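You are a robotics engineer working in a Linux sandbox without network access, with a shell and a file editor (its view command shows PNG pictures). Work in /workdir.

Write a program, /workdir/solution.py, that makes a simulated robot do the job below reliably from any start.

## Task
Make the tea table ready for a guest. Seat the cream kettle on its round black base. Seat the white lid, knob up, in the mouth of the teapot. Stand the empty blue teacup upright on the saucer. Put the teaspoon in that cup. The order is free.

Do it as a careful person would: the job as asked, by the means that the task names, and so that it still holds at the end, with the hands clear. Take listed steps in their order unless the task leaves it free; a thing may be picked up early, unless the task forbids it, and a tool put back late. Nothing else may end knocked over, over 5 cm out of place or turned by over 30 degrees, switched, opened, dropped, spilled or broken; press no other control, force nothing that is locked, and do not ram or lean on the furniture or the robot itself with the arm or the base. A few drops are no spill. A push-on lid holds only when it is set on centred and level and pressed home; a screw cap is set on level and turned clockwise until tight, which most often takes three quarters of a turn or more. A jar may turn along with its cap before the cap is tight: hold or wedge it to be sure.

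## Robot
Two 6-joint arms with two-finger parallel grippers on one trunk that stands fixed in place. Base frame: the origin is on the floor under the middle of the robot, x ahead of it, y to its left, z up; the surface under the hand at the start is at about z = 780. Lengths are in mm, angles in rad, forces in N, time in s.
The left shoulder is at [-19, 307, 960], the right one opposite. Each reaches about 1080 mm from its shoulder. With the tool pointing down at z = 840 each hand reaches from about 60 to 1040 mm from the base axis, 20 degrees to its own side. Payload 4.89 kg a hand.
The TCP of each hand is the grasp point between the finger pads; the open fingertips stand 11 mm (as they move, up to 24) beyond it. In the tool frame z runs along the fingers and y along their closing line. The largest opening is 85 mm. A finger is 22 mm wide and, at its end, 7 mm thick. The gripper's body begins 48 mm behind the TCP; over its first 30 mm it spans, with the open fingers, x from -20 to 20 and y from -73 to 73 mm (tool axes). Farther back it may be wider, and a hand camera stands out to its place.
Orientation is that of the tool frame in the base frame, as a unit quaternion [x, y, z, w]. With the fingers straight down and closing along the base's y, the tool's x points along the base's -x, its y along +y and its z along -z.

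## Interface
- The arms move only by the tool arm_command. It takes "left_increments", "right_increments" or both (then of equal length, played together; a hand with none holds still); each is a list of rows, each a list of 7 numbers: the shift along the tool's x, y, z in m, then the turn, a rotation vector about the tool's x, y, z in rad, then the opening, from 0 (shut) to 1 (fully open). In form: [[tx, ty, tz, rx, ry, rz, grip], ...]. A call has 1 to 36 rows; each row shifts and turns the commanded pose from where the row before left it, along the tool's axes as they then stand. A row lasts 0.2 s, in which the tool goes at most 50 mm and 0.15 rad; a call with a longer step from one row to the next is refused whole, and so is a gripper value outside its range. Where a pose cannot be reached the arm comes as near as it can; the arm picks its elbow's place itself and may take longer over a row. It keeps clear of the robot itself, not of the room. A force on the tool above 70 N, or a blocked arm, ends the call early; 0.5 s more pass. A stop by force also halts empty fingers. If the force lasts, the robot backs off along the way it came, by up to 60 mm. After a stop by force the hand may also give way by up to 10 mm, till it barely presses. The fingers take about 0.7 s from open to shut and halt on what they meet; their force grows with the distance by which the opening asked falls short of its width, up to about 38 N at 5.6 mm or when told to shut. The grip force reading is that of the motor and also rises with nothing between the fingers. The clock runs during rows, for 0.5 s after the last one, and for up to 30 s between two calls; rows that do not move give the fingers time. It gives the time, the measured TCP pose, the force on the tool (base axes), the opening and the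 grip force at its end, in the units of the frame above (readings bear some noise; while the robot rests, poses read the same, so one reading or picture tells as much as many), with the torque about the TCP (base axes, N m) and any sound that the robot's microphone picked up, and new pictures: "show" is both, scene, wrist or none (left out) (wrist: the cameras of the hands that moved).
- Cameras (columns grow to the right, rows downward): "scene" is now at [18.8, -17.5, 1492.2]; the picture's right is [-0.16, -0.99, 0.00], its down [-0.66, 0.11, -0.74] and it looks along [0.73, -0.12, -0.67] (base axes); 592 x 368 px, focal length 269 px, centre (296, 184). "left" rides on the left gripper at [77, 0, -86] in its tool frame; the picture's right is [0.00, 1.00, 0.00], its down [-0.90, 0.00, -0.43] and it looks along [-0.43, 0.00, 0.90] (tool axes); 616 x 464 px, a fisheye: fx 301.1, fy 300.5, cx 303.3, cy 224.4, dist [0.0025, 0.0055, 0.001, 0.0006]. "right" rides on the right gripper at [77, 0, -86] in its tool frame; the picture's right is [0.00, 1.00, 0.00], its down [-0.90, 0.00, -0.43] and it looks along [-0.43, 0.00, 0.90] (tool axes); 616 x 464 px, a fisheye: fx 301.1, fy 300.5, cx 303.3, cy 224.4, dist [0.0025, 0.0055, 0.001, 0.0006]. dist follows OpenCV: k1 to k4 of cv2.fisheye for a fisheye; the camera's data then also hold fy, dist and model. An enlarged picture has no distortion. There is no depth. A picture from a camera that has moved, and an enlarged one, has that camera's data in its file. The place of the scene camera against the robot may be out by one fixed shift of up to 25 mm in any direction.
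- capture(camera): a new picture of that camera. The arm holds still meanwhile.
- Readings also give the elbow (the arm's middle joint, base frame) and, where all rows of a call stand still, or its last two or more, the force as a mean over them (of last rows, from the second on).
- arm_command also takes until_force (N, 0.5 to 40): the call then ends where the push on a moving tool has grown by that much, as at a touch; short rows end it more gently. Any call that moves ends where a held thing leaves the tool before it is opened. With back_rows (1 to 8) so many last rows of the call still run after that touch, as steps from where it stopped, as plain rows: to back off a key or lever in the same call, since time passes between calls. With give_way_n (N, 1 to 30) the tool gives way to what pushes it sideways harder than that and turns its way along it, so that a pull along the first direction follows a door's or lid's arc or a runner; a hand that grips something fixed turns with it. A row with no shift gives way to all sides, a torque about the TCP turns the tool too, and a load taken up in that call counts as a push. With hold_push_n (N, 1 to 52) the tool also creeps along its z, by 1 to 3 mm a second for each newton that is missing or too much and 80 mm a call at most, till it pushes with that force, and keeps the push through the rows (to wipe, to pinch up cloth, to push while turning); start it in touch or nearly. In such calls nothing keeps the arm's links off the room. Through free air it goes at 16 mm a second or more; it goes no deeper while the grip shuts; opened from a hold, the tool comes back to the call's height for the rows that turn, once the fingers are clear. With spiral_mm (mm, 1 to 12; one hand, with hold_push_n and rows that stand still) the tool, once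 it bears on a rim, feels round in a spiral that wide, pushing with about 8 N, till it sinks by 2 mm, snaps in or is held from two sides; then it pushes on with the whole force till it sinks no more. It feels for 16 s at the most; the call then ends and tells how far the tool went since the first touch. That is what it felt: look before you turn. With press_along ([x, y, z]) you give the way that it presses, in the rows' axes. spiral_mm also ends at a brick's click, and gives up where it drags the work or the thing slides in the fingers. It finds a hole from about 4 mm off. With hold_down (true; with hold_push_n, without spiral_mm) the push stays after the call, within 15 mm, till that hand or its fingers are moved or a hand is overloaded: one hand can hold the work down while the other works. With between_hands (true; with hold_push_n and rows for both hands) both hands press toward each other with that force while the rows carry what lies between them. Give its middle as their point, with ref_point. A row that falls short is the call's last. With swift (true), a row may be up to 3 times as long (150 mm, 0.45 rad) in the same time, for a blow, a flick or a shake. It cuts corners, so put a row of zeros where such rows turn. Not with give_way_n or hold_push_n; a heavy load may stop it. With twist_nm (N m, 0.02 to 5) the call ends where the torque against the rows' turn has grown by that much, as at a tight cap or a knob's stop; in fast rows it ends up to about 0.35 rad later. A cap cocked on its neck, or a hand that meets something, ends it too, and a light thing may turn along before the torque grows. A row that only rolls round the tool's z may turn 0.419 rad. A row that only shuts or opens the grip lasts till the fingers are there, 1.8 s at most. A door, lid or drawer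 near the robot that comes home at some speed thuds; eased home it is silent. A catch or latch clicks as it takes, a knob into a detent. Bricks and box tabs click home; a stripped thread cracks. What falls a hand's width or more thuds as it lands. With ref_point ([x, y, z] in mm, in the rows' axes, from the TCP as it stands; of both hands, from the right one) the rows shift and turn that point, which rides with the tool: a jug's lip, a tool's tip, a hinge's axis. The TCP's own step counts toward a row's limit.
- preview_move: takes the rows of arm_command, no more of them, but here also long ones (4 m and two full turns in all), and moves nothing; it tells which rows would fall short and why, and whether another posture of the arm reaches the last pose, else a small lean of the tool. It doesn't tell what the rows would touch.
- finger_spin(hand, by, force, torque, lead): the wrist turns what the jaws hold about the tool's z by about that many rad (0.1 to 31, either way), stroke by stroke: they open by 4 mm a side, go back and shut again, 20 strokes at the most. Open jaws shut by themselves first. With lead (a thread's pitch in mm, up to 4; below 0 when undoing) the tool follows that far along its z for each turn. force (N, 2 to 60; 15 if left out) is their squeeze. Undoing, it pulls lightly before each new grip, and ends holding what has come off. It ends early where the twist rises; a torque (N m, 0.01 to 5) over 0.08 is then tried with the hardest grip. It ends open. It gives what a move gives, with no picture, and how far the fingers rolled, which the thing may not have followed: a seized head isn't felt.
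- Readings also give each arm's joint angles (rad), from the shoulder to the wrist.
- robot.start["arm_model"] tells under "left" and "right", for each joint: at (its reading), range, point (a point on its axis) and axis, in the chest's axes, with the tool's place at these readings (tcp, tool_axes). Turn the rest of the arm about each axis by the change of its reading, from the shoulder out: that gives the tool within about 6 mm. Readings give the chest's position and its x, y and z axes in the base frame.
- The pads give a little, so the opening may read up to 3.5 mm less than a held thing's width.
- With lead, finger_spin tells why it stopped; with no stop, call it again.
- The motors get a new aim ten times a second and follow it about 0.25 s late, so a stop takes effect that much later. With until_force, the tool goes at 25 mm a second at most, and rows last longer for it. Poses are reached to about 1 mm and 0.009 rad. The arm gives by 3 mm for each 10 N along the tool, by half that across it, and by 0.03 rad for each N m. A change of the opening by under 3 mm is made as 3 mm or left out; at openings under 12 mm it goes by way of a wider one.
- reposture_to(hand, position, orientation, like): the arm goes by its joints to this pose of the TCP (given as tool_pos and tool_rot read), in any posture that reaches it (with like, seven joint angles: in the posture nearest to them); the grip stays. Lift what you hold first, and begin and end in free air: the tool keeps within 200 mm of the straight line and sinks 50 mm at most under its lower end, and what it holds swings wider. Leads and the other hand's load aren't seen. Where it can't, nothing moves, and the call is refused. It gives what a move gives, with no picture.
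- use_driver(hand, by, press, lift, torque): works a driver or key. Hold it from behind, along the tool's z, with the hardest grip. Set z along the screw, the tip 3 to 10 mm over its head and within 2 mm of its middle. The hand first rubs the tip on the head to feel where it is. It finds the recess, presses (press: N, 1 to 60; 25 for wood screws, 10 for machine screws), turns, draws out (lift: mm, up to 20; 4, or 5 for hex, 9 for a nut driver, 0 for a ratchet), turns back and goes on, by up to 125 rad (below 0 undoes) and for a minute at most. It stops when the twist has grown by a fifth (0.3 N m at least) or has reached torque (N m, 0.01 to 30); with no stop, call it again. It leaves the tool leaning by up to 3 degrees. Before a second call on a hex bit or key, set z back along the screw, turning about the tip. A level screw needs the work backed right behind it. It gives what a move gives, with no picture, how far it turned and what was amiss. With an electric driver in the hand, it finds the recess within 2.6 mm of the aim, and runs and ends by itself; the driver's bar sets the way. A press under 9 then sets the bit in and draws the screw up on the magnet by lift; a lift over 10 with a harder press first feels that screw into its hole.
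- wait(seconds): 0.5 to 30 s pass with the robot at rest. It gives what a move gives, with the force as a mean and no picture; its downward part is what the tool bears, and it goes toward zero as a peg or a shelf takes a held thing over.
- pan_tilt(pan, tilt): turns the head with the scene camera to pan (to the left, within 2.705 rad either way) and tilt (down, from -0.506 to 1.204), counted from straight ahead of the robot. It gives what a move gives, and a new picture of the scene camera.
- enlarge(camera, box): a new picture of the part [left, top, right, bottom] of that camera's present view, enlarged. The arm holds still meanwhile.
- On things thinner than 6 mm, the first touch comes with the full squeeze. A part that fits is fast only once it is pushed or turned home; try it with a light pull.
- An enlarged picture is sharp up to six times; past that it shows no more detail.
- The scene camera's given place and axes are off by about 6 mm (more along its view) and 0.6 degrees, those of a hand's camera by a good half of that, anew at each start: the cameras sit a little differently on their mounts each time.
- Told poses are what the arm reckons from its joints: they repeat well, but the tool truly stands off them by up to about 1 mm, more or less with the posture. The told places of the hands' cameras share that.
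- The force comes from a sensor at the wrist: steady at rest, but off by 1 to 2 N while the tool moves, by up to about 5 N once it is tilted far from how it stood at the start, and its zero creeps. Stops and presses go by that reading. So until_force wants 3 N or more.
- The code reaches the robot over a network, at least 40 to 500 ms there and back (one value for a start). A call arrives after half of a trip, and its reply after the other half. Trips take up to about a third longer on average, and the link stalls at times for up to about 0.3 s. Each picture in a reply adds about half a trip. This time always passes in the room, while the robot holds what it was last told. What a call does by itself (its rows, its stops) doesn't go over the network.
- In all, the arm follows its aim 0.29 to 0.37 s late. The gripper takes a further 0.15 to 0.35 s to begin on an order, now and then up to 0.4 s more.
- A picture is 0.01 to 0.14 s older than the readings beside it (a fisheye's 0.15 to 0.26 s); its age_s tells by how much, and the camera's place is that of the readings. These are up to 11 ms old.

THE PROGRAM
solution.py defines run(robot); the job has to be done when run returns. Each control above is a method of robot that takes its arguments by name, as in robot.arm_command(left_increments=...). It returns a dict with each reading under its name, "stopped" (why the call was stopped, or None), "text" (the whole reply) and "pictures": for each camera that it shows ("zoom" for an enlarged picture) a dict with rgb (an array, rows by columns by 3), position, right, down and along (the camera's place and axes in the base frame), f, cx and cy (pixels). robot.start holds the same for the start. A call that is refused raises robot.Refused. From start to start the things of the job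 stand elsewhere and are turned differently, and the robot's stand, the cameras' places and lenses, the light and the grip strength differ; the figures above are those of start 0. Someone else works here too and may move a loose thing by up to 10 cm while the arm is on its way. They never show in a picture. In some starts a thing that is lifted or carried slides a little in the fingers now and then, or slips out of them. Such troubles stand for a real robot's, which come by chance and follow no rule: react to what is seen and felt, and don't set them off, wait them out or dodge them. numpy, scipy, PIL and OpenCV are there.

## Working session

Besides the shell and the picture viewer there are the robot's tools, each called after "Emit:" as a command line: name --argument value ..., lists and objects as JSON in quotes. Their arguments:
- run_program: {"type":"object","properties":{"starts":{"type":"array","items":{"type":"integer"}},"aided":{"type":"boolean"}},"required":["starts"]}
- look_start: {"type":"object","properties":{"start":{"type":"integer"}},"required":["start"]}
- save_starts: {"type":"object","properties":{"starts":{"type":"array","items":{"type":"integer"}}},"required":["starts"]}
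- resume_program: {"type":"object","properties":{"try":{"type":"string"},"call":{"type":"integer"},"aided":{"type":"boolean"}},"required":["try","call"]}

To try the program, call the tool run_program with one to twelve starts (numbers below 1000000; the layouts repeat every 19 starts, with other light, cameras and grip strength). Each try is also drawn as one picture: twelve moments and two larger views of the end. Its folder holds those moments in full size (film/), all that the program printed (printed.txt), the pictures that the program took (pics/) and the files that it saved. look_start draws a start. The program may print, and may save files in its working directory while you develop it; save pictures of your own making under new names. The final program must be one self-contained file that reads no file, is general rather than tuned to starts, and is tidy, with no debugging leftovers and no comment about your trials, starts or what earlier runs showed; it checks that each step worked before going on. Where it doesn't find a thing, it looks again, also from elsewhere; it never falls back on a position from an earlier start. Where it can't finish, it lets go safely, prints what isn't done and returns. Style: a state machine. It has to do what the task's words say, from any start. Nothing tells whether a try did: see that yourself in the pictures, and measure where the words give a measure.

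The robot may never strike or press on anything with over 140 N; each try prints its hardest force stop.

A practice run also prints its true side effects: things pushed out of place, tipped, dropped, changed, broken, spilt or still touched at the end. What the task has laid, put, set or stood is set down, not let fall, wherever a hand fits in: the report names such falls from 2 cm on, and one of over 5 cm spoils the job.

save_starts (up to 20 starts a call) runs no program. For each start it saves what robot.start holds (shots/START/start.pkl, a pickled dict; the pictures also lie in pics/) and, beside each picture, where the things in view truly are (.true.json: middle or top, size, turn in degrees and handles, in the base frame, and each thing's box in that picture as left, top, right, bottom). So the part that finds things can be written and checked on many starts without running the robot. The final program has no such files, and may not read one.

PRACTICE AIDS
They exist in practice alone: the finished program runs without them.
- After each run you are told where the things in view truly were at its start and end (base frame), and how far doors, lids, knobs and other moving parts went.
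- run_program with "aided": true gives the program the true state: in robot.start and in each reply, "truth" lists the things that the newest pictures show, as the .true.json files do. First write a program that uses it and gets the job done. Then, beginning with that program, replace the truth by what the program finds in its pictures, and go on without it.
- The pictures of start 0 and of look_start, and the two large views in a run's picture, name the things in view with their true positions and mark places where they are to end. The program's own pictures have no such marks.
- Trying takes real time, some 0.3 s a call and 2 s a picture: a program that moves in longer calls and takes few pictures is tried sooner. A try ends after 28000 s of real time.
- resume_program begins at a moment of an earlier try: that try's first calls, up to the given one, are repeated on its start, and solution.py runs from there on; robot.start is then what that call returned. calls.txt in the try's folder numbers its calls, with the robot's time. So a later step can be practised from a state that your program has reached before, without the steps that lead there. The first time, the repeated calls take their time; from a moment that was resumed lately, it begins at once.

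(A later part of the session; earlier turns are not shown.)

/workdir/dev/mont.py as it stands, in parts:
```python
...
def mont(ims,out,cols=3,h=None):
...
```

Emit:
run_program --starts '[2,7]' --aided true

```text
start 2: the program ran to its end; ended at 57 s after 38 calls; force stops 0; side effects: none; picture: runs/010_start2/film.png
truly, at the start (base frame, mm): kettle middle [913.0, -587.0, 938.0], turned 45.0 degrees; kettle base middle [1085.0, -294.0, 851.0], turned 27.0 degrees; teapot lid middle [853.0, -427.0, 860.0], turned -159.0 degrees; teapot middle [927.0, -116.0, 899.0], turned -144.0 degrees; floral teacup middle [667.0, -358.0, 868.0], turned -136.0 degrees; floral saucer middle [547.0, -185.0, 849.0], turned 49.0 degrees; teaspoon middle [735.0, -284.0, 847.0], turned 146.0 degrees; floral teacup middle [520.0, -3.0, 868.0], turned 45.0 degrees; Q key middle [419.0, -654.0, 841.0], slid to -0.0 (shut 0.0, open 6.0); A key middle [397.0, -644.0, 833.0], slid to -0.0 (shut 0.0, open 6.0); W key middle [404.0, -669.0, 841.0], slid to -0.0 (shut 0.0, open 6.0); S key middle [382.0, -658.0, 833.0], slid to -0.0 (shut 0.0, open 6.0); Z key middle [375.0, -633.0, 825.0], slid to -0.0 (shut 0.0, open 6.0); E key middle [389.0, -684.0, 841.0], slid to -0.0 (shut 0.0, open 6.0); kettle lid middle [893.0, -607.0, 1039.0], turned to -0.0 degrees (shut 0.0, open 82.0); milk jug middle [626.0, 74.0, 890.0], turned 45.0 degrees
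truly, at the end (base frame, mm): kettle middle [913.0, -587.0, 938.0], turned 45.0 degrees; kettle base middle [1085.0, -294.0, 851.0], turned 27.0 degrees; teapot lid middle [853.0, -427.0, 860.0], turned -159.0 degrees; teapot middle [927.0, -116.0, 899.0], turned -144.0 degrees; floral teacup middle [667.0, -358.0, 868.0], turned -136.0 degrees; floral saucer middle [547.0, -185.0, 849.0], turned 49.0 degrees; teaspoon middle [735.0, -284.0, 847.0], turned 146.0 degrees; kettle lid middle [893.0, -607.0, 1039.0], turned to -0.0 degrees (shut 0.0, open 82.0); floral teacup middle [916.0, -637.0, 1448.0], turned -136.0 degrees; tea tin middle [805.0, -745.0, 1471.0], turned -134.0 degrees; yellow floral tea towel middle [383.0, 495.0, 1441.0], its own corners [[303.0, 527.0, 1331.0], [426.0, 439.0, 1323.0], [442.0, 448.0, 1336.0], [343.0, 542.0, 1327.0]], 18% lying open; bud vase middle [698.0, -844.0, 1480.0], turned -131.0 degrees; milk jug middle [626.0, 74.0, 890.0], turned 45.0 degrees; floral teacup middle [520.0, -3.0, 868.0], turned 45.0 degrees
truly, parts that move: Q key slides from 0 (shut) to 6 (open) mm: -0 at the start, -0 to -0 on the way, -0 at the end; A key slides from 0 (shut) to 6 (open) mm: -0 at the start, -0 to -0 on the way, -0 at the end; W key slides from 0 (shut) to 6 (open) mm: -0 at the start, -0 to -0 on the way, -0 at the end; S key slides from 0 (shut) to 6 (open) mm: -0 at the start, -0 to -0 on the way, -0 at the end; Z key slides from 0 (shut) to 6 (open) mm: -0 at the start, -0 to -0 on the way, -0 at the end; E key slides from 0 (shut) to 6 (open) mm: -0 at the start, -0 to -0 on the way, -0 at the end; kettle lid turns from 0 (shut) to 82 (open) degrees: -0 at the start, -0 to -0 on the way, -0 at the end; X key slides from 0 (shut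) to 6 (open) mm: -0 at the start, -0 to -0 on the way, -0 at the end
[ 625.9  -33.7 1204.2] [ 0.41  0.57  0.64  1.11  1.59 -0.19]
[ 745.2 -213.3 1171.7] [0.04 0.58 0.73 1.23 1.39 1.16]
[ 733.  -132.4 1139.7] [ 0.28  0.61  0.78  1.38  1.77 -1.53]
[ 582.5 -245.2 1138.4] [ 0.01 -0.14  1.91  2.25  1.43 -0.28]
trouble no free viewpoint
[ 582.5 -245.2 1138.4] [ 0.01 -0.14  1.91  2.25  1.43 -0.28]
[ 899.  -342.4 1185.2] [-0.09  0.66  0.73  1.77  1.5  -0.17]
[ 829.  -495.2 1221.2] [-0.28  0.74  0.37  1.21  1.55 -0.17]
[-0.24  1.27 -9.2   0.35  3.64 -0.76]
trouble teaspoon no free viewpoint

start 7: the program ran to its end; ended at 72 s after 38 calls; force stops 0; side effects: none; picture: runs/010_start7/film.png
truly, at the start (base frame, mm): kettle middle [1046.0, 268.0, 938.0], turned -167.0 degrees; kettle base middle [1062.0, 598.0, 851.0], turned -105.0 degrees; teapot lid middle [832.0, 318.0, 860.0], turned -104.0 degrees; teapot middle [854.0, 601.0, 899.0], turned -95.0 degrees; floral teacup middle [691.0, 237.0, 868.0], turned 115.0 degrees; floral saucer middle [447.0, 269.0, 849.0], turned 63.0 degrees; teaspoon middle [618.0, 443.0, 847.0], turned -180.0 degrees; milk jug middle [328.0, 591.0, 890.0], turned 90.0 degrees; floral teacup middle [308.0, 462.0, 868.0], turned 90.0 degrees; Z key middle [713.0, -132.0, 825.0], slid to -0.0 (shut 0.0, open 6.0); A key middle [736.0, -124.0, 833.0], slid to -0.0 (shut 0.0, open 6.0); X key middle [713.0, -153.0, 825.0], slid to -0.0 (shut 0.0, open 6.0)
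truly, at the end (base frame, mm): kettle middle [1046.0, 268.0, 938.0], turned -167.0 degrees; kettle base middle [1062.0, 598.0, 851.0], turned -105.0 degrees; teapot lid middle [832.0, 318.0, 860.0], turned -104.0 degrees; teapot middle [854.0, 601.0, 899.0], turned -95.0 degrees; floral teacup middle [691.0, 237.0, 868.0], turned 115.0 degrees; floral saucer middle [447.0, 269.0, 849.0], turned 63.0 degrees; teaspoon middle [618.0, 443.0, 847.0], turned -180.0 degrees; kettle lid middle [1074.0, 274.0, 1039.0], turned to -0.0 degrees (shut 0.0, open 82.0); kettle switch middle [1002.0, 357.0, 862.0], turned to -0.0 degrees (shut 0.0, open 14.0)
truly, parts that move: Z key slides from 0 (shut) to 6 (open) mm: -0 at the start, -0 to -0 on the way, -0 at the end; A key slides from 0 (shut) to 6 (open) mm: -0 at the start, -0 to -0 on the way, -0 at the end; X key slides from 0 (shut) to 6 (open) mm: -0 at the start, -0 to -0 on the way, -0 at the end; kettle lid turns from 0 (shut) to 82 (open) degrees: -0 at the start, -0 to -0 on the way, -0 at the end; kettle switch turns from 0 (shut) to 14 (open) degrees: -0 at the start, -0 to -0 on the way, -0 at the end; Q key slides from 0 (shut) to 6 (open) mm: -0 at the start, -0 to -0 on the way, -0 at the end; W key slides from 0 (shut) to 6 (open) mm: -0 at the start, -0 to -0 on the way, -0 at the end; S key slides from 0 (shut) to 6 (open) mm: -0 at the start, -0 to -0 on the way, -0 at the end
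[ 525.2  464.3 1200.2] [-0.36  0.04  1.35  1.19  1.62 -0.26]
[ 635.6  398.  1171.1] [-0.11  0.19  1.3   1.49  1.77 -1.54]
[ 610.   466.8 1140.7] [-0.38 -0.01  1.64  1.8   1.46  2.58]
[ 493.2  444.1 1137.8] [-0.49 -0.47  2.12  2.12  1.38 -0.38]
trouble no free viewpoint
[ 493.2  444.1 1137.8] [-0.49 -0.47  2.12  2.12  1.38 -0.38]
[ 841.8  503.7 1187. ] [-0.25  0.5   0.98  1.87  1.65  0.2 ]
[ 854.6  342.1 1201.5] [-0.09  0.59  0.74  1.63  1.52 -0.17]
[-2.53  1.23 -2.68 -1.32  3.02  2.35]
trouble kettle base no free viewpoint
```

```bash
cd /workdir && ls parts dev runs && wc -l parts/* && cat solution.py
```

```text
dev:
__pycache__
build.sh
calib.py
core.py
ktest.py
lib.py
meas.py
mont.py
room.py
stats.py
t_table.py

parts:
10_head.py
20_picture.py
30_calib.py
50_arm.py

runs:
002_start1
003_start1
004_start11
005_start11
006_start11
007_start11
008_start11
010_start2
010_start7
  137 parts/10_head.py
  130 parts/20_picture.py
   60 parts/30_calib.py
  299 parts/50_arm.py
  626 total
import sys,pickle; sys.path.insert(0,'/workdir/dev')
from core import *
np.set_printoptions(precision=2,suppress=True,linewidth=170)
def run(robot):
    s=robot.start
    P=[Picture(s['pictures']['scene'])]
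    for side in ('left','right'):
        P.append(Picture(s['pictures'][side],pose(s[side+'_tool_pos'],Rotation.from_quat(s[side+'_tool_rot']).as_matrix())))
    table=find_table(P);room=Room(table)
    room.things['unseen']=[(*table.pose[:2,3],540,TABLE_Z,TABLE_Z+235)]
    sides=('left','right') if table.pose[1,3]>0 else ('right','left')
    A,B=(Arm(robot,x,room) for x in sides)
    B.go(pose(B.kinematics.shoulder+[340,170*B.kinematics.sign,240],tool_axes(0.)))
    A.state=B.state
    S=[]
    for x,y,dist,lean,roll in [(-260,0,460,0,0),(-100,0,370,0,1.5),(-60,0,400,0,-1.5),(-60,0,440,.7,0),(-40,170,480,0,0),(260,130,480,0,0),(260,-120,480,0,0)]:
        try: S.append(A.look_at(apply(table.pose,[x,y,0]),300,dist,lean,roll=roll,without=['unseen']))
        except Trouble as e: print('trouble',e)
        print(A.tool[:3,3],A.posture)
    err=calibrate(S,table);print(err*[1,1,1,1e3,1e3,1e3]);A.camera_error=err
    T={}
    for r in [robot.start,A.state,robot.capture(camera='scene')]:
        for t in r['truth']:
            if t['name']=='floral teacup' and (abs(t['yaw']-45)<.5 and t['centre'][1]>-100 or t['centre'][0]<350 or t['centre'][2]>1000): continue
            T[t['name']]=t
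    room.things={n:[(*t['centre'][:2],max(t['size'][:2])/2,TABLE_Z,t['foot_top_z'][1]+(35 if n=='kettle' else 0))] for n,t in T.items() if 'size' in t and t['centre'][2]<1000}
    room.things['x']=[(600,80,150,840,945)] if A.side=='right' else []
    C={}
    for n,rad,dist,lean in [('floral saucer',100,260,0),('floral teacup',85,250,.1),('teaspoon',100,250,0),('teapot lid',70,240,.2),('teapot',100,270,.1),('kettle base',125,330,.3),('kettle',170,420,.5)]:
        if n not in T: continue
        c=np.array(T[n]['centre'],float)
        if n=='teapot': c[2]=955
        try: p=A.look_at(c,rad,dist,lean,without=[n,'x']);C[n]=(p.data,p.tool)
        except Trouble as e: print('trouble',n,e)
    pickle.dump(dict(table=table.pose,side=A.side,survey=[(p.data,p.tool) for p in S],close=C,truth=T,err=err),open('data.pkl','wb'))
```

```bash
cd /workdir && cat parts/10_head.py parts/20_picture.py parts/30_calib.py
```

```text
"""Make the tea table ready: cup on saucer, spoon in cup, lid in teapot, kettle on base.

One arm does the work, the one nearer to the table. Its camera is calibrated on the specks of
the table top; things are found by their known shapes and colours. A state machine then takes
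each job through look, grasp, carry, set down and check. Lengths are in mm, angles in rad.
"""
from dataclasses import dataclass, field
from itertools import product

import cv2
import numpy as np
from scipy.optimize import least_squares
from scipy.spatial.transform import Rotation, Slerp

UP = np.array([0.0, 0.0, 1.0])

TABLE_Z = 840.0
TABLE_SIZE = np.array([915.0, 530.0])

FULL_OPENING = 85.0
CAMERA_AT = np.array([77.0, 0.0, -86.0])
CAMERA_ALONG = np.array([-0.4323, 0.0, 0.9018])


class Trouble(Exception):
    """A step did not work out as it should."""


# ---------------------------------------------------------------- geometry

def unit(v):
    v = np.asarray(v, float)
    return v / (np.linalg.norm(v, axis=-1, keepdims=True) + 1e-12)


def length(v):
    return np.linalg.norm(v, axis=-1)


def dot(a, b):
    return (a * b).sum(-1)


def wrap(angle):
    return (angle + np.pi) % (2 * np.pi) - np.pi


def heading(angle):
    return np.stack([np.cos(angle), np.sin(angle), np.zeros_like(angle, float)], -1)


def bearing(v):
    return np.arctan2(v[..., 1], v[..., 0])


def turn(rotation_vector):
    return Rotation.from_rotvec(rotation_vector).as_matrix()


def turn_vector(matrix):
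    return Rotation.from_matrix(matrix).as_rotvec()


def pose(position, rotation=np.eye(3)):
    matrix = np.eye(4)
    matrix[:3, :3], matrix[:3, 3] = rotation, position
    return matrix


def standing(x, y, height=0.0, yaw=0.0):
    """The pose of an upright thing whose foot is at that height over the table."""
    return pose([x, y, TABLE_Z + height], turn(yaw * UP))


def shifted(start, shift):
    return pose(start[:3, 3] + shift, start[:3, :3])


def drawn_back(tool, distance):
    return shifted(tool, -distance * tool[:3, 2])


def apply(matrix, points):
    return np.asarray(points, float) @ matrix[:3, :3].T + matrix[:3, 3]


def yaw_of(matrix):
    return bearing(matrix[:3, 0])


def tilt_of(matrix):
    return np.arccos(np.clip(matrix[2, 2], -1, 1))


def gap(a, b):
    """The level distance between two poses."""
    return length(a[:2, 3] - b[:2, 3])


def tool_axes(azimuth, lean=0.0, roll=0.0):
    """Fingers leaning from straight down toward the azimuth; without roll the camera trails."""
    z = heading(azimuth) * np.sin(lean) - UP * np.cos(lean)
    y = heading(azimuth + np.pi / 2)
    return np.column_stack([np.cross(y, z), y, z]) @ turn(roll * UP)


def line(*corners, spacing=12.0):
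    """Poses along straight lines from corner to corner."""
    path = [corners[0][None]]
    for a, b in zip(corners, corners[1:]):
        swing = turn_vector(a[:3, :3].T @ b[:3, :3])
        count = 1 + int(max(length(b[:3, 3] - a[:3, 3]), 250 * length(swing)) / spacing)
        share = np.linspace(0, 1, count + 1)[1:, None]
        leg = np.tile(np.eye(4), (count, 1, 1))
        leg[:, :3, :3] = a[:3, :3] @ turn(share * swing)
        leg[:, :3, 3] = a[:3, 3] + share * (b[:3, 3] - a[:3, 3])
        path.append(leg)
    return np.concatenate(path)


def ring(radius, height, count, phase=0.0):
    return heading(phase + np.arange(count) * 2 * np.pi / count) * radius + height * UP


def trace(corners, spacing):
    """Evenly spaced points along a line through the corners."""
    corners = np.asarray(corners, float)
    way = np.r_[0, np.cumsum(length(np.diff(corners, axis=0)))]
    at = np.linspace(0, way[-1], 1 + int(np.ceil(way[-1] / spacing)))
    return np.stack([np.interp(at, way, column) for column in corners.T], -1)


def fingertip(opening):
    """How far the fingertips stand beyond the TCP at this opening."""
    return np.sqrt(57.0 ** 2 - (opening / 2 - 6) ** 2) - 33


# ---------------------------------------------------------------- pictures

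class Picture:
    """A picture with its camera. Colours are held as log(red/green), log(blue/green), log(green)."""

    def __init__(self, data, tool=None, opening=FULL_OPENING):
        self.data, self.tool, self.opening = data, tool, opening
        self.size = np.array(data["rgb"].shape[1::-1])
        log = np.log(cv2.GaussianBlur(data["rgb"].astype(np.float32), (0, 0), 0.8) + 4)
        self.colour = np.dstack([log[..., 0] - log[..., 1], log[..., 2] - log[..., 1], log[..., 1]])
        self.table_colour = np.array([0.27, -0.13, 4.8], np.float32)
        self.screens = np.zeros((0, 4))
        self.correct(np.zeros(6))

    def correct(self, error):
        """Place the camera as told, plus a shift and a turn along its own axes."""
        told = np.column_stack([self.data[axis] for axis in ("right", "down", "along")])
        self.position = self.data["position"] + told @ error[:3]
        self.axes = told @ turn(error[3:])

    def project(self, points):
        local = (points - self.position) @ self.axes
        side, depth = local[..., :2], local[..., 2:]
        if self.data.get("model") == "fisheye":
            flat = unit(side) * np.arctan2(length(side)[..., None], depth)
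        else:
            flat = side / np.maximum(depth, 1e-3)
        return flat * self.data["f"] + (self.data["cx"], self.data["cy"])

    def on_level(self, pixels, z):
        """Where the rays of these pixels of an undistorted picture come to the height z."""
        flat = (pixels - np.array([self.data["cx"], self.data["cy"]])) / self.data["f"]
        rays = flat @ self.axes[:, :2].T + self.axes[:, 2]
        return self.position + rays * ((z - self.position[2]) / rays[..., 2:])

    def read(self, layer, pixels):
        count = pixels.size // 2
        grid = np.resize((pixels - 0.5).astype(np.float32), (count // 1000 + 1, 1000, 2))
        values = cv2.remap(layer, grid, None, cv2.INTER_LINEAR, borderMode=cv2.BORDER_REPLICATE)
        return values.reshape(-1, *layer.shape[2:])[:count].reshape(pixels.shape[:-1] + layer.shape[2:])

    def shows(self, points):
        """Which points lie in the picture, hidden neither by the fingers nor by what they hold."""
        pixels = self.project(points)
        seen = (pixels > 2).all(-1) & (pixels < self.size - 2).all(-1)
        if self.tool is not None:
            eye, local = (apply(np.linalg.inv(self.tool), p) for p in (self.position, points))
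            rays = local - eye
            for x, reach in ((13.0, fingertip(self.opening) + 3), (-11.0, fingertip(self.opening) + 3),
                             (22.0, -12.0)):
                share = (x - eye[0]) / np.minimum(rays[..., 0], -1e-6)
                y, z = eye[1] + share * rays[..., 1], eye[2] + share * rays[..., 2]
                seen &= (share > 1) | (z > reach) | ((np.abs(y) < self.opening / 2 - 3) & (z > -28))
        rays = points - self.position
        for *centre, radius in self.screens:
            share = np.clip(rays @ (centre - self.position) / dot(rays, rays), 0, 1)
            seen &= length(self.position + share[..., None] * rays - centre) > radius
        return seen

    def pinkness(self):
        """Per pixel, from 0 to 1: could this be the table top, in whatever light?"""
        red, blue, bright = np.moveaxis(self.colour, -1, 0)
        return (ramp(red, 0.1, 0.17) * ramp(red, 0.48, 0.4) * ramp(red + blue, -0.02, 0.06)
                * ramp(blue, -0.3, -0.23) * ramp(bright, 3.7, 4.0))

    def balance(self, table):
        """Take the table's colour in this picture as the measure for all other colours."""
        points = table.grid(10.0).reshape(-1, 3)
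        pixels = self.project(points[self.shows(points)])
        if len(pixels):
            pink = self.read(self.colour, pixels)[self.read(self.pinkness(), pixels) > 0.5]
            if len(pink) > 15:
                self.table_colour = np.median(pink, axis=0)


def ramp(value, zero, one):
    return np.clip((value - zero) / (one - zero), 0, 1)


def level_grid(low, high, spacing, z):
    x, y = np.meshgrid(np.arange(low[0], high[0], spacing), np.arange(low[1], high[1], spacing),
                       indexing="ij")
    return np.stack([x, y, np.full_like(x, z, float)], -1)


class Table:
    """The table top; its frame lies in its middle, x along the long side."""

    def __init__(self, x, y, yaw):
        self.pose = standing(x, y, yaw=yaw)
        self.inverse = np.linalg.inv(self.pose)

    def grid(self, spacing, margin=0.0):
        half = TABLE_SIZE / 2 + margin
        return apply(self.pose, level_grid(-half, half, spacing, 0.0))

    def inset(self, points):
        """How far the points lie inside the table's outline."""
        return (TABLE_SIZE / 2 - np.abs(apply(self.inverse, points)[..., :2])).min(-1)


def find_table(pictures):
    """The rectangle of the table's size that is pink inside and not pink around it."""
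    pinkness = [picture.pinkness() for picture in pictures]

    def search(x, y, yaws, reach, spacing):
        best = (-np.inf, None)
        inner = np.round(TABLE_SIZE / spacing / 2).astype(int) * 2 + 1
        outer = inner + 2 * int(60 / spacing)
        for yaw in yaws:
            points = Table(x, y, yaw).grid(spacing, reach + 60)
            vote, weight = 0, 1e-6
            for picture, pink in zip(pictures, pinkness):
                trust = picture.shows(points) * (0.1 if picture.tool is None else 1.0)
                vote = vote + trust * (picture.read(pink, picture.project(points)) - 0.3)
                weight = weight + trust
            vote = vote / np.maximum(weight, 0.25)
            inside, around = (cv2.boxFilter(vote, -1, tuple(size[::-1].tolist()), normalize=False,
                                            borderType=cv2.BORDER_CONSTANT) for size in (inner, outer))
            score = (2 * inside - around) / inner.prod()
            at = np.unravel_index(score.argmax(), score.shape)
            best = max(best, (score[at], (*points[at][:2], yaw)), key=lambda entry: entry[0])
        return best

    _, (x, y, yaw) = search(700, 0, np.radians(np.arange(-90, 90, 5)), 800, 20.0)
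    _, (x, y, yaw) = search(x, y, yaw + np.radians(np.arange(-6, 7, 1.5)), 60, 8.0)
    score, place = search(x, y, yaw + np.radians(np.arange(-1, 1.1, 0.5)), 20, 5.0)
    return Table(*place) if score > 0.08 else None


# ---------------------------------------------------------------- camera calibration

def match_specks(pictures, table):
    """Specks of the table top found in two pictures: (picture, pixel, other picture, pixel) each."""
    spacing, patch, reach = 0.8, 11, 22
    points = table.grid(spacing)
    inside = table.inset(points) > 15
    maps = []
    for picture in pictures:
        pixels = picture.project(points)
        pink = (picture.read(picture.pinkness(), pixels) > 0.5).astype(np.uint8)
        bare = cv2.morphologyEx(pink, cv2.MORPH_CLOSE, np.ones((9, 9))) * (inside & picture.shows(points))
        bare = cv2.erode(bare, np.ones((2 * patch + 5,) * 2))
        bright = cv2.GaussianBlur(picture.read(picture.colour[..., 2].copy(), pixels), (0, 0), 1.0)
        maps.append((bright - cv2.GaussianBlur(bright, (0, 0), 5.0), bare))

    def summit(before, top, after):
        return 0.5 * (before - after) / (before - 2 * top + after)

    matches, wide = [], patch + reach
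    for i, (detail, bare) in enumerate(maps):
        specks = cv2.goodFeaturesToTrack(detail, 70, 0.01, 15, mask=bare, blockSize=7)
        for column, row in ([] if specks is None else specks.reshape(-1, 2).astype(int)):
            if min(row, column, len(detail) - 1 - row, detail.shape[1] - 1 - column) < wide:
                continue
            speck = detail[row - patch:row + patch + 1, column - patch:column + patch + 1]
            for j in range(i + 1, len(maps)):
                if not maps[j][1][row, column]:
                    continue
                window = maps[j][0][row - wide:row + wide + 1, column - wide:column + wide + 1]
                fit = cv2.matchTemplate(window, speck, cv2.TM_CCOEFF_NORMED)
                r, c = np.unravel_index(fit.argmax(), fit.shape)
                if fit[r, c] > 0.75 and 0 < min(r, c) and max(r, c) < 2 * reach:
                    step = (r - reach + summit(*fit[r - 1:r + 2, c]), c - reach + summit(*fit[r, c - 1:c + 2]))
                    there = points[row, column] + table.pose[:3, :2] @ step * spacing
                    matches.append((i, *pictures[i].project(points[row, column]), j, *pictures[j].project(there)))
    return np.array(matches).reshape(-1, 6)


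def calibrate(pictures, table):
    """The shift and turn of a hand camera on its mount that make its pictures agree, or None."""
    matches = match_specks(pictures, table)
    if len(matches) < 40:
        return None
    spread = np.array([4, 4, 4, 0.006, 0.006, 0.006])

    def misfit(error):
        places = np.zeros((2, len(matches), 3))
        for index, picture in enumerate(pictures):
            picture.correct(error * spread)
            for side, seen in enumerate((matches[:, :3], matches[:, 3:])):
                own = seen[:, 0] == index
                places[side, own] = picture.on_level(seen[own, 1:], TABLE_Z)
        return np.r_[(places[0] - places[1])[:, :2].ravel(), 0.5 * error]

    error = least_squares(misfit, np.zeros(6), loss="soft_l1", f_scale=0.7).x
    error = least_squares(misfit, error, loss="cauchy", f_scale=0.5).x
    return error * spread if np.median(np.abs(misfit(error))) < 0.8 else None
```

```bash
cd /workdir && cat parts/50_arm.py; cat dev/build.sh
```

```text
# ---------------------------------------------------------------- the arm and the room

JOINTS = [0, 1, 3, 4, 5, 6]


class Kinematics:
    """A six-joint arm with three parallel joints. Works on whole arrays of poses or postures."""

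    def __init__(self, start, side):
        model = start["arm_model"][side]
        points, axes = np.array(model["point"])[JOINTS], np.array(model["axis"])[JOINTS]
        self.sign = 1.0 if side == "right" else -1.0
        self.shoulder = points[0] + start["chest position"]
        self.upper, self.fore = length(np.cross(points[2:4] - points[1:3], axes[1]))
        self.offset = abs((points[4] - points[0]) @ axes[1])
        self.wrist = abs((points[5] - points[4]) @ axes[4])
        self.hand = abs((model["tcp"] - points[4]) @ axes[5])
        self.low, self.high = np.array(model["range"])[JOINTS].T + [[0.08], [-0.08]]

    def outward(self, point):
        return bearing(point - self.shoulder)

    def forward(self, q):
        """The tool's poses, and spheres that enclose the links."""
        azimuth = self.sign * q[:, 0]
        out, inward = heading(azimuth), self.sign * heading(azimuth + np.pi / 2)

        def pitched(angle):
            return out * np.sin(angle)[:, None] + UP * np.cos(angle)[:, None]

        elbow = self.shoulder + self.upper * pitched(q[:, 1])
        bend = elbow + self.fore * pitched(q[:, 1] + q[:, 2])
        pitch = q[:, 1] + q[:, 2] - q[:, 3]
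        link = pitched(pitch + np.pi / 2)
        first = bend + self.offset * inward
        second = first + self.wrist * link
        z = inward * np.cos(q[:, 4:5]) - pitched(pitch) * np.sin(q[:, 4:5])
        x = -link * np.cos(q[:, 5:]) - self.sign * np.cross(z, link) * np.sin(q[:, 5:])
        tools = np.tile(np.eye(4), (len(q), 1, 1))
        tools[:, :3] = np.stack([x, np.cross(z, x), z, second + self.hand * z], -1)
        balls = [(elbow, 70), (elbow + self.offset * inward, 75), (bend - 10 * inward, 55),
                 ((bend + first) / 2, 50), (first - 15 * link, 55), ((first + second) / 2, 50),
                 (second - 15 * z, 55)]
        balls += [(elbow + share * (bend - elbow), 55) for share in (0.2, 0.4, 0.6, 0.8)]
        return tools, np.stack([np.c_[centre, np.full(len(q), radius)] for centre, radius in balls], 1)

    def inverse(self, tools, flipped):
        """The joint angles for these poses, and whether each is within easy reach."""
        x, z = tools[:, :3, 0], tools[:, :3, 2]
        second = tools[:, :3, 3] - self.hand * z - self.shoulder
        radius = np.maximum(length(second[:, :2]), self.offset)
        azimuth = bearing(second) - self.sign * np.arcsin(self.offset / radius)
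        out, inward = heading(azimuth), self.sign * heading(azimuth + np.pi / 2)
        way = -1.0 if flipped else 1.0
        q5 = way * np.arccos(np.clip(dot(z, inward), -1, 1))
        pitch = np.arctan2(-way * dot(z, out), -way * z[:, 2])
        link = out * np.cos(pitch)[:, None] - UP * np.sin(pitch)[:, None]
        first = second - self.wrist * link
        ahead, above = dot(first, out), first[:, 2]
        cosine = (ahead ** 2 + above ** 2 - self.upper ** 2 - self.fore ** 2) / (2 * self.upper * self.fore)
        q3 = np.arccos(np.clip(cosine, -1, 1))
        q2 = np.arctan2(ahead, above) - np.arctan2(self.fore * np.sin(q3), self.upper + self.fore * np.cos(q3))
        middle = (self.low[3] + self.high[3]) / 2
        q4 = middle + wrap(q2 + q3 - pitch - middle)
        q6 = self.sign * np.arctan2(-dot(x, np.cross(z, link)), -dot(x, link))
        q = np.stack([self.sign * azimuth, q2, q3, q4, q5, q6], -1)
        easy = (q3 > 0.22) & (np.abs(np.sin(q5)) > 0.3) & (radius > 300)
        return q, easy & (q > self.low).all(-1) & (q < self.high).all(-1)


def gripper_balls(opening):
    """Spheres (x, y, z, radius) in the tool frame that enclose the hand and its camera."""
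    tip, half = fingertip(opening), opening / 2
    finger = np.array([(6, half + 3.5, tip - 5, 5), (-6, half + 3.5, tip - 5, 5),
                       (5, half + 5, tip - 18, 7), (-5, half + 5, tip - 18, 7),
                       (0, half + 15, tip - 40, 16), (0, half / 2 + 34, -45, 18), (0, 50, -68, 22)])
    body = [(0, 0, -70, 26), (0, 0, -100, 42), (0, 0, -145, 44), (0, 0, -195, 48),
            (-42, 0, -85, 22), (55, 0, -100, 14), (81, 0, -95, 22)]
    return np.vstack([finger, finger * [1, -1, 1, 1], body])


def placed(poses, balls):
    """The spheres as they lie at each of the poses."""
    centres = np.einsum("nij,bj->nbi", poses[:, :3, :3], balls[:, :3]) + poses[:, None, :3, 3]
    return np.concatenate([centres, np.broadcast_to(balls[:, 3:], centres.shape[:2] + (1,))], -1)


class Room:
    """What is in the way: the table, walls behind its far edges, and upright cylinders on it."""

    def __init__(self, table):
        self.table = table
        self.things = {}
        self.walls = []
        for axis, way in product((0, 1), (-1, 1)):
            normal = way * table.pose[:3, axis]
            distance = normal @ table.pose[:3, 3] + TABLE_SIZE[axis] / 2
            if distance > 0:
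                self.walls.append((normal, distance + 8, axis == 0))

    def clearance(self, balls, without=(), floor=True):
        """The least distance of the spheres (last but one axis) from the room."""
        centres, z = balls[..., :3], balls[..., 2]
        over_table = self.table.inset(centres) > -100
        free = z - np.where(over_table, TABLE_Z if floor else -np.inf, TABLE_Z + 90)
        for normal, distance, has_shelf in self.walls:
            ahead = distance - centres @ normal
            depth, under = (170, 1360) if has_shelf else (50, 1300)
            free = np.minimum(free, np.minimum(ahead, np.maximum(ahead - depth, under - z)))
        for name, cylinders in self.things.items():
            if name not in without:
                for x, y, radius, low, high in cylinders:
                    aside = np.hypot(centres[..., 0] - x, centres[..., 1] - y) - radius
                    over = np.maximum(low - z, z - high)
                    outside = np.hypot(np.maximum(aside, 0), np.maximum(over, 0))
                    free = np.minimum(free, outside + np.minimum(np.maximum(aside, over), 0))
        return (free - balls[..., 3]).min(-1)


class Arm:
    """One arm with its hand and camera: plans its ways through the room and follows them."""

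    def __init__(self, robot, side, room):
        self.robot, self.side, self.room = robot, side, room
        self.kinematics = Kinematics(robot.start, side)
        self.state = robot.start
        self.opening = min(self.width, FULL_OPENING)
        self.camera_error = np.zeros(6)
        self.load = np.zeros((0, 4))

    def reading(self, name):
        return np.array(self.state[f"{self.side}_{name}"], float)

    @property
    def tool(self):
        return pose(self.reading("tool_pos"), Rotation.from_quat(self.reading("tool_rot")).as_matrix())

    @property
    def posture(self):
        return self.reading("joint angles")[JOINTS]

    @property
    def flipped(self):
        return self.posture[4] < 0

    @property
    def width(self):
        return float(self.reading("width"))

    def clearance(self, postures, opening, **options):
        tools, links = self.kinematics.forward(postures)
        hand = placed(tools, np.vstack([gripper_balls(opening), self.load]))
        return np.minimum(self.room.clearance(links), self.room.clearance(hand, **options))

    def leeway(self, tools, opening, flipped=False, **options):
        """The least clearance on the way through these poses; far below zero if out of reach."""
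        postures, easy = self.kinematics.inverse(tools, flipped)
        if not easy.all() or (np.abs(np.diff(postures, axis=0)) > 1).any():
            return -1000.0
        return self.clearance(postures, opening, **options).min()

    def command(self, rows, **options):
        self.state = self.robot.arm_command(**{f"{self.side}_increments": rows}, **options)
        return self.state["stopped"]

    def follow(self, tools, step=45.0, **options):
        """Move from where the tool is through the poses, easing in and out. Tells why it stopped."""
        tools = np.concatenate([self.tool[None], tools])
        spins = Rotation.from_matrix(tools[:, :3, :3])
        legs = np.maximum(length(np.diff(tools[:, :3, 3], axis=0)) / step,
                          (spins[:-1].inv() * spins[1:]).magnitude() / min(0.135, step / 150))
        way = np.r_[0, np.cumsum(legs + 1e-9)]
        count = int(way[-1]) + (3 if step > 5 and way[-1] > 1 else 1)
        pace = np.minimum(1, (np.minimum(np.arange(count), np.arange(count)[::-1]) + 1) / 3 + (step <= 5))
        at = np.minimum(np.r_[0, np.cumsum(pace)] / pace.sum() * way[-1], way[-1])
        spins = Slerp(way, spins)(at)
        places = np.stack([np.interp(at, way, tools[:, i, 3]) for i in range(3)], -1)
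        rows = np.c_[spins[:-1].inv().apply(np.diff(places, axis=0)) / 1000,
                     (spins[:-1].inv() * spins[1:]).as_rotvec(),
                     np.full(count, self.opening / FULL_OPENING)].tolist()
        for first in range(0, count, 36):
            stopped = self.command(rows[first:first + 36], **options)
            if stopped:
                return stopped
        return None

    def move(self, tools, step=45.0, **options):
        """Follow the poses to their end, or raise."""
        tools = tools.reshape(-1, 4, 4)
        stopped = self.follow(tools, step, **options)
        if stopped:
            raise Trouble(f"a move was cut short ({stopped})")
        if length(self.tool[:3, 3] - tools[-1, :3, 3]) > 12:
            raise Trouble("a move fell short of its goal")

    def settle(self, goal):
        """Take out what the last move left over."""
        for _ in range(2):
            rest = np.linalg.inv(self.tool) @ goal
            if length(rest[:3, 3]) > 0.7 or length(turn_vector(rest[:3, :3])) > 0.005:
                self.move(goal, 10)

    def set_opening(self, opening):
        self.opening = opening
        self.command([[0, 0, 0, 0, 0, 0, opening / FULL_OPENING]] * 2)

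    def rest(self, seconds=0.5):
        self.state = self.robot.wait(seconds=seconds)

    def route(self, goal):
        """Postures from here to the goal's posture that keep clear of the room, or None."""
        here = self.posture
        opening = max(self.opening, min(self.width, FULL_OPENING))
        need = min(20.0, self.clearance(np.stack([here, goal]), opening).min() - 1)

        def retreats(posture):
            tool = self.kinematics.forward(posture[None])[0][0]
            home = -heading(self.kinematics.outward(tool[:3, 3]))
            found = [posture]
            for up, back in ((70, 0), (60, 80), (150, 60), (150, 200), (260, 150), (260, 300)):
                raised = shifted(tool, up * UP + back * home)
                postures, easy = self.kinematics.inverse(raised[None], posture[4] < 0)
                if easy[0] and abs(postures[0, 5] - posture[5]) < 1.5:
                    found.append(postures[0])
            return found

        ways = [[here, a, b, goal] for a, b in product(retreats(here), retreats(goal))]
        for way in sorted(ways, key=lambda way: length(np.diff(way, axis=0)[:, :4]).sum()):
            postures = trace(way, 0.04)
            if self.clearance(postures, opening).min() >= need:
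                return postures
        return None

    def go(self, tool, flipped=False):
        """Bring the tool to a pose in free air."""
        if flipped != self.flipped:
            self.flip_wrist()
        postures, easy = self.kinematics.inverse(tool[None], flipped)
        way = self.route(postures[0]) if easy[0] else None
        if way is None:
            raise Trouble("no clear way for the arm")
        self.move(np.concatenate([self.kinematics.forward(way)[0], tool[None]]))

    def flip_wrist(self):
        """Change to the wrist's other posture, high up and close to the robot."""
        flipped = self.flipped
        azimuth = self.kinematics.outward(self.room.table.pose[:3, 3]) - self.kinematics.sign * 0.2
        place = self.kinematics.shoulder + 600 * heading(azimuth) + 330 * UP
        before, after = (pose(place, tool_axes(azimuth, 1.2, np.pi * way)) for way in (flipped, not flipped))
        self.go(before, flipped)
        like = np.insert(self.kinematics.inverse(after[None], not flipped)[0][0], 2, 0.0)
        self.state = self.robot.reposture_to(
            hand=self.side, position=place.tolist(), like=like.tolist(),
            orientation=Rotation.from_matrix(after[:3, :3]).as_quat().tolist())
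        if self.flipped == flipped:
            raise Trouble("the wrist did not change its posture")

    def snap(self, centre=None, radius=None):
        """An undistorted picture of the ball around the centre, or of all ahead of the fingers."""
        lens, tool = self.robot.start["pictures"][self.side], self.tool
        height, width = lens["rgb"].shape[:2]
        box = np.array([0.16 * width, 0, 0.84 * width, 0.66 * height])
        if centre is not None:
            ray = apply(np.linalg.inv(tool), centre) - CAMERA_AT
            side = np.array([ray[1], ray @ np.cross(CAMERA_ALONG, [0, 1, 0])])
            middle = (lens["cx"], lens["cy"]) + lens["f"] * unit(side) * np.arctan2(length(side), ray @ CAMERA_ALONG)
            half = lens["f"] * np.clip(radius / length(ray), 0.15, 0.7)
            middle = np.clip(middle, 30, (width - 30, height - 30))
            box = np.clip(np.r_[middle - half, middle + half], 0, (width, height, width, height))
        reply = self.robot.enlarge(camera=self.side, box=[int(edge) for edge in box])
        picture = Picture(reply["pictures"]["zoom"], tool, min(self.width, FULL_OPENING))
        picture.correct(self.camera_error)
        picture.screens = placed(tool[None], self.load)[0]
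        picture.balance(self.room.table)
        return picture

    def view_pose(self, centre, azimuth, lean, distance, roll=0.0):
        """The pose from which the camera sees the centre clear of the fingers, leaning by that much."""
        aim = turn([0, -0.2, 0]) @ UP
        axes = tool_axes(azimuth, lean, roll) @ turn([0, 0.2, 0])
        return pose(centre - axes @ (CAMERA_AT + distance * aim), axes)

    def look_at(self, centre, radius, distance, lean=0.0, aside=0.0, roll=0.0, without=()):
        """Take a picture from the free viewpoint that comes nearest to the one asked for."""
        azimuth = self.kinematics.outward(centre) + aside
        choices = product(np.arange(0, 1.1, 0.1), (0, -0.3, 0.3, -0.6, 0.6), (0, 60, 130), (0, -1.4, 1.4))
        for more, swing, farther, spin in sorted(
                choices, key=lambda c: c[0] + 0.4 * abs(c[1]) + c[2] / 500 + 0.15 * abs(c[3])):
            tool = self.view_pose(centre, azimuth + swing, lean + more, distance + farther, roll + spin)
            sight = trace([apply(tool, CAMERA_AT), centre], 20)[:-2]
            sight = np.c_[sight, np.linspace(0, radius / 2, len(sight))]
            hidden = self.room.clearance(sight, without, floor=False) < 0
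            if not hidden and self.leeway(tool[None], FULL_OPENING) > 25:
                self.go(tool)
                self.rest()
                return self.snap(centre, radius)
        raise Trouble("no free viewpoint")


cd /workdir; cat parts/*.py > dev/core.py
```

```bash
cd /workdir && cat runs/010_start2/printed.txt | head -30; ls runs/010_start2 runs/010_start2/pics; cat > dev/viewdata.py <<'EOF'
import sys,pickle; sys.path.insert(0,'/workdir/dev')
import numpy as np, cv2
from mont import mont
d=pickle.load(open(sys.argv[1],'rb'))
ims=[x[0]['rgb'] for x in d['survey']]+[x[0]['rgb'] for x in d['close'].values()]
mont(ims,sys.argv[2],4,400)
EOF
cat dev/mont.py; python3 dev/viewdata.py runs/010_start2/data.pkl /tmp/v2.png
```

```text
[ 625.9  -33.7 1204.2] [ 0.41  0.57  0.64  1.11  1.59 -0.19]
[ 745.2 -213.3 1171.7] [0.04 0.58 0.73 1.23 1.39 1.16]
[ 733.  -132.4 1139.7] [ 0.28  0.61  0.78  1.38  1.77 -1.53]
[ 582.5 -245.2 1138.4] [ 0.01 -0.14  1.91  2.25  1.43 -0.28]
trouble no free viewpoint
[ 582.5 -245.2 1138.4] [ 0.01 -0.14  1.91  2.25  1.43 -0.28]
[ 899.  -342.4 1185.2] [-0.09  0.66  0.73  1.77  1.5  -0.17]
[ 829.  -495.2 1221.2] [-0.28  0.74  0.37  1.21  1.55 -0.17]
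[-0.24  1.27 -9.2   0.35  3.64 -0.76]
trouble teaspoon no free viewpoint
runs/010_start2:
calls.txt
data.pkl
film
film.png
pics
printed.txt
solution.py

runs/010_start2/pics:
000_left.json
000_left.png
000_right.json
000_right.png
000_scene.json
000_scene.png
005_zoom.json
005_zoom.png
009_zoom.json
009_zoom.png
013_zoom.json
013_zoom.png
017_zoom.json
017_zoom.png
020_zoom.json
020_zoom.png
024_zoom.json
024_zoom.png
025_scene.json
025_scene.png
028_zoom.json
028_zoom.png
032_zoom.json
032_zoom.png
036_zoom.json
036_zoom.png
039_zoom.json
039_zoom.png
043_zoom.json
043_zoom.png
047_zoom.json
047_zoom.png
import sys,cv2,numpy as np
def mont(ims,out,cols=3,h=None):
    ims=[cv2.imread(i) if isinstance(i,str) else i for i in ims]
    if h: ims=[cv2.resize(i,(int(i.shape[1]*h/i.shape[0]),h),interpolation=cv2.INTER_AREA) for i in ims]
    H=max(i.shape[0] for i in ims);W=max(i.shape[1] for i in ims)
    P=[]
    for i in ims:
        p=np.zeros((H,W,3),np.uint8);p[:i.shape[0],:i.shape[1]]=i if i.ndim==3 else i[...,None];P.append(p)
    cols=min(cols,len(P))
    while len(P)%cols:P.append(np.zeros_like(P[0]))
    cv2.imwrite(out,np.vstack([np.hstack(P[k:k+cols]) for k in range(0,len(P),cols)]))
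if __name__=='__main__':
    mont(sys.argv[4:],sys.argv[1],int(sys.argv[2]),int(sys.argv[3]) or None)
```

```bash
cd /workdir && sed -i "s/x\[0\]\['rgb'\] for/np.ascontiguousarray(x[0]['rgb'][...,::-1]) for/g" dev/viewdata.py && python3 dev/viewdata.py runs/010_start2/data.pkl /tmp/v2.png
```

```text
(no output)
```

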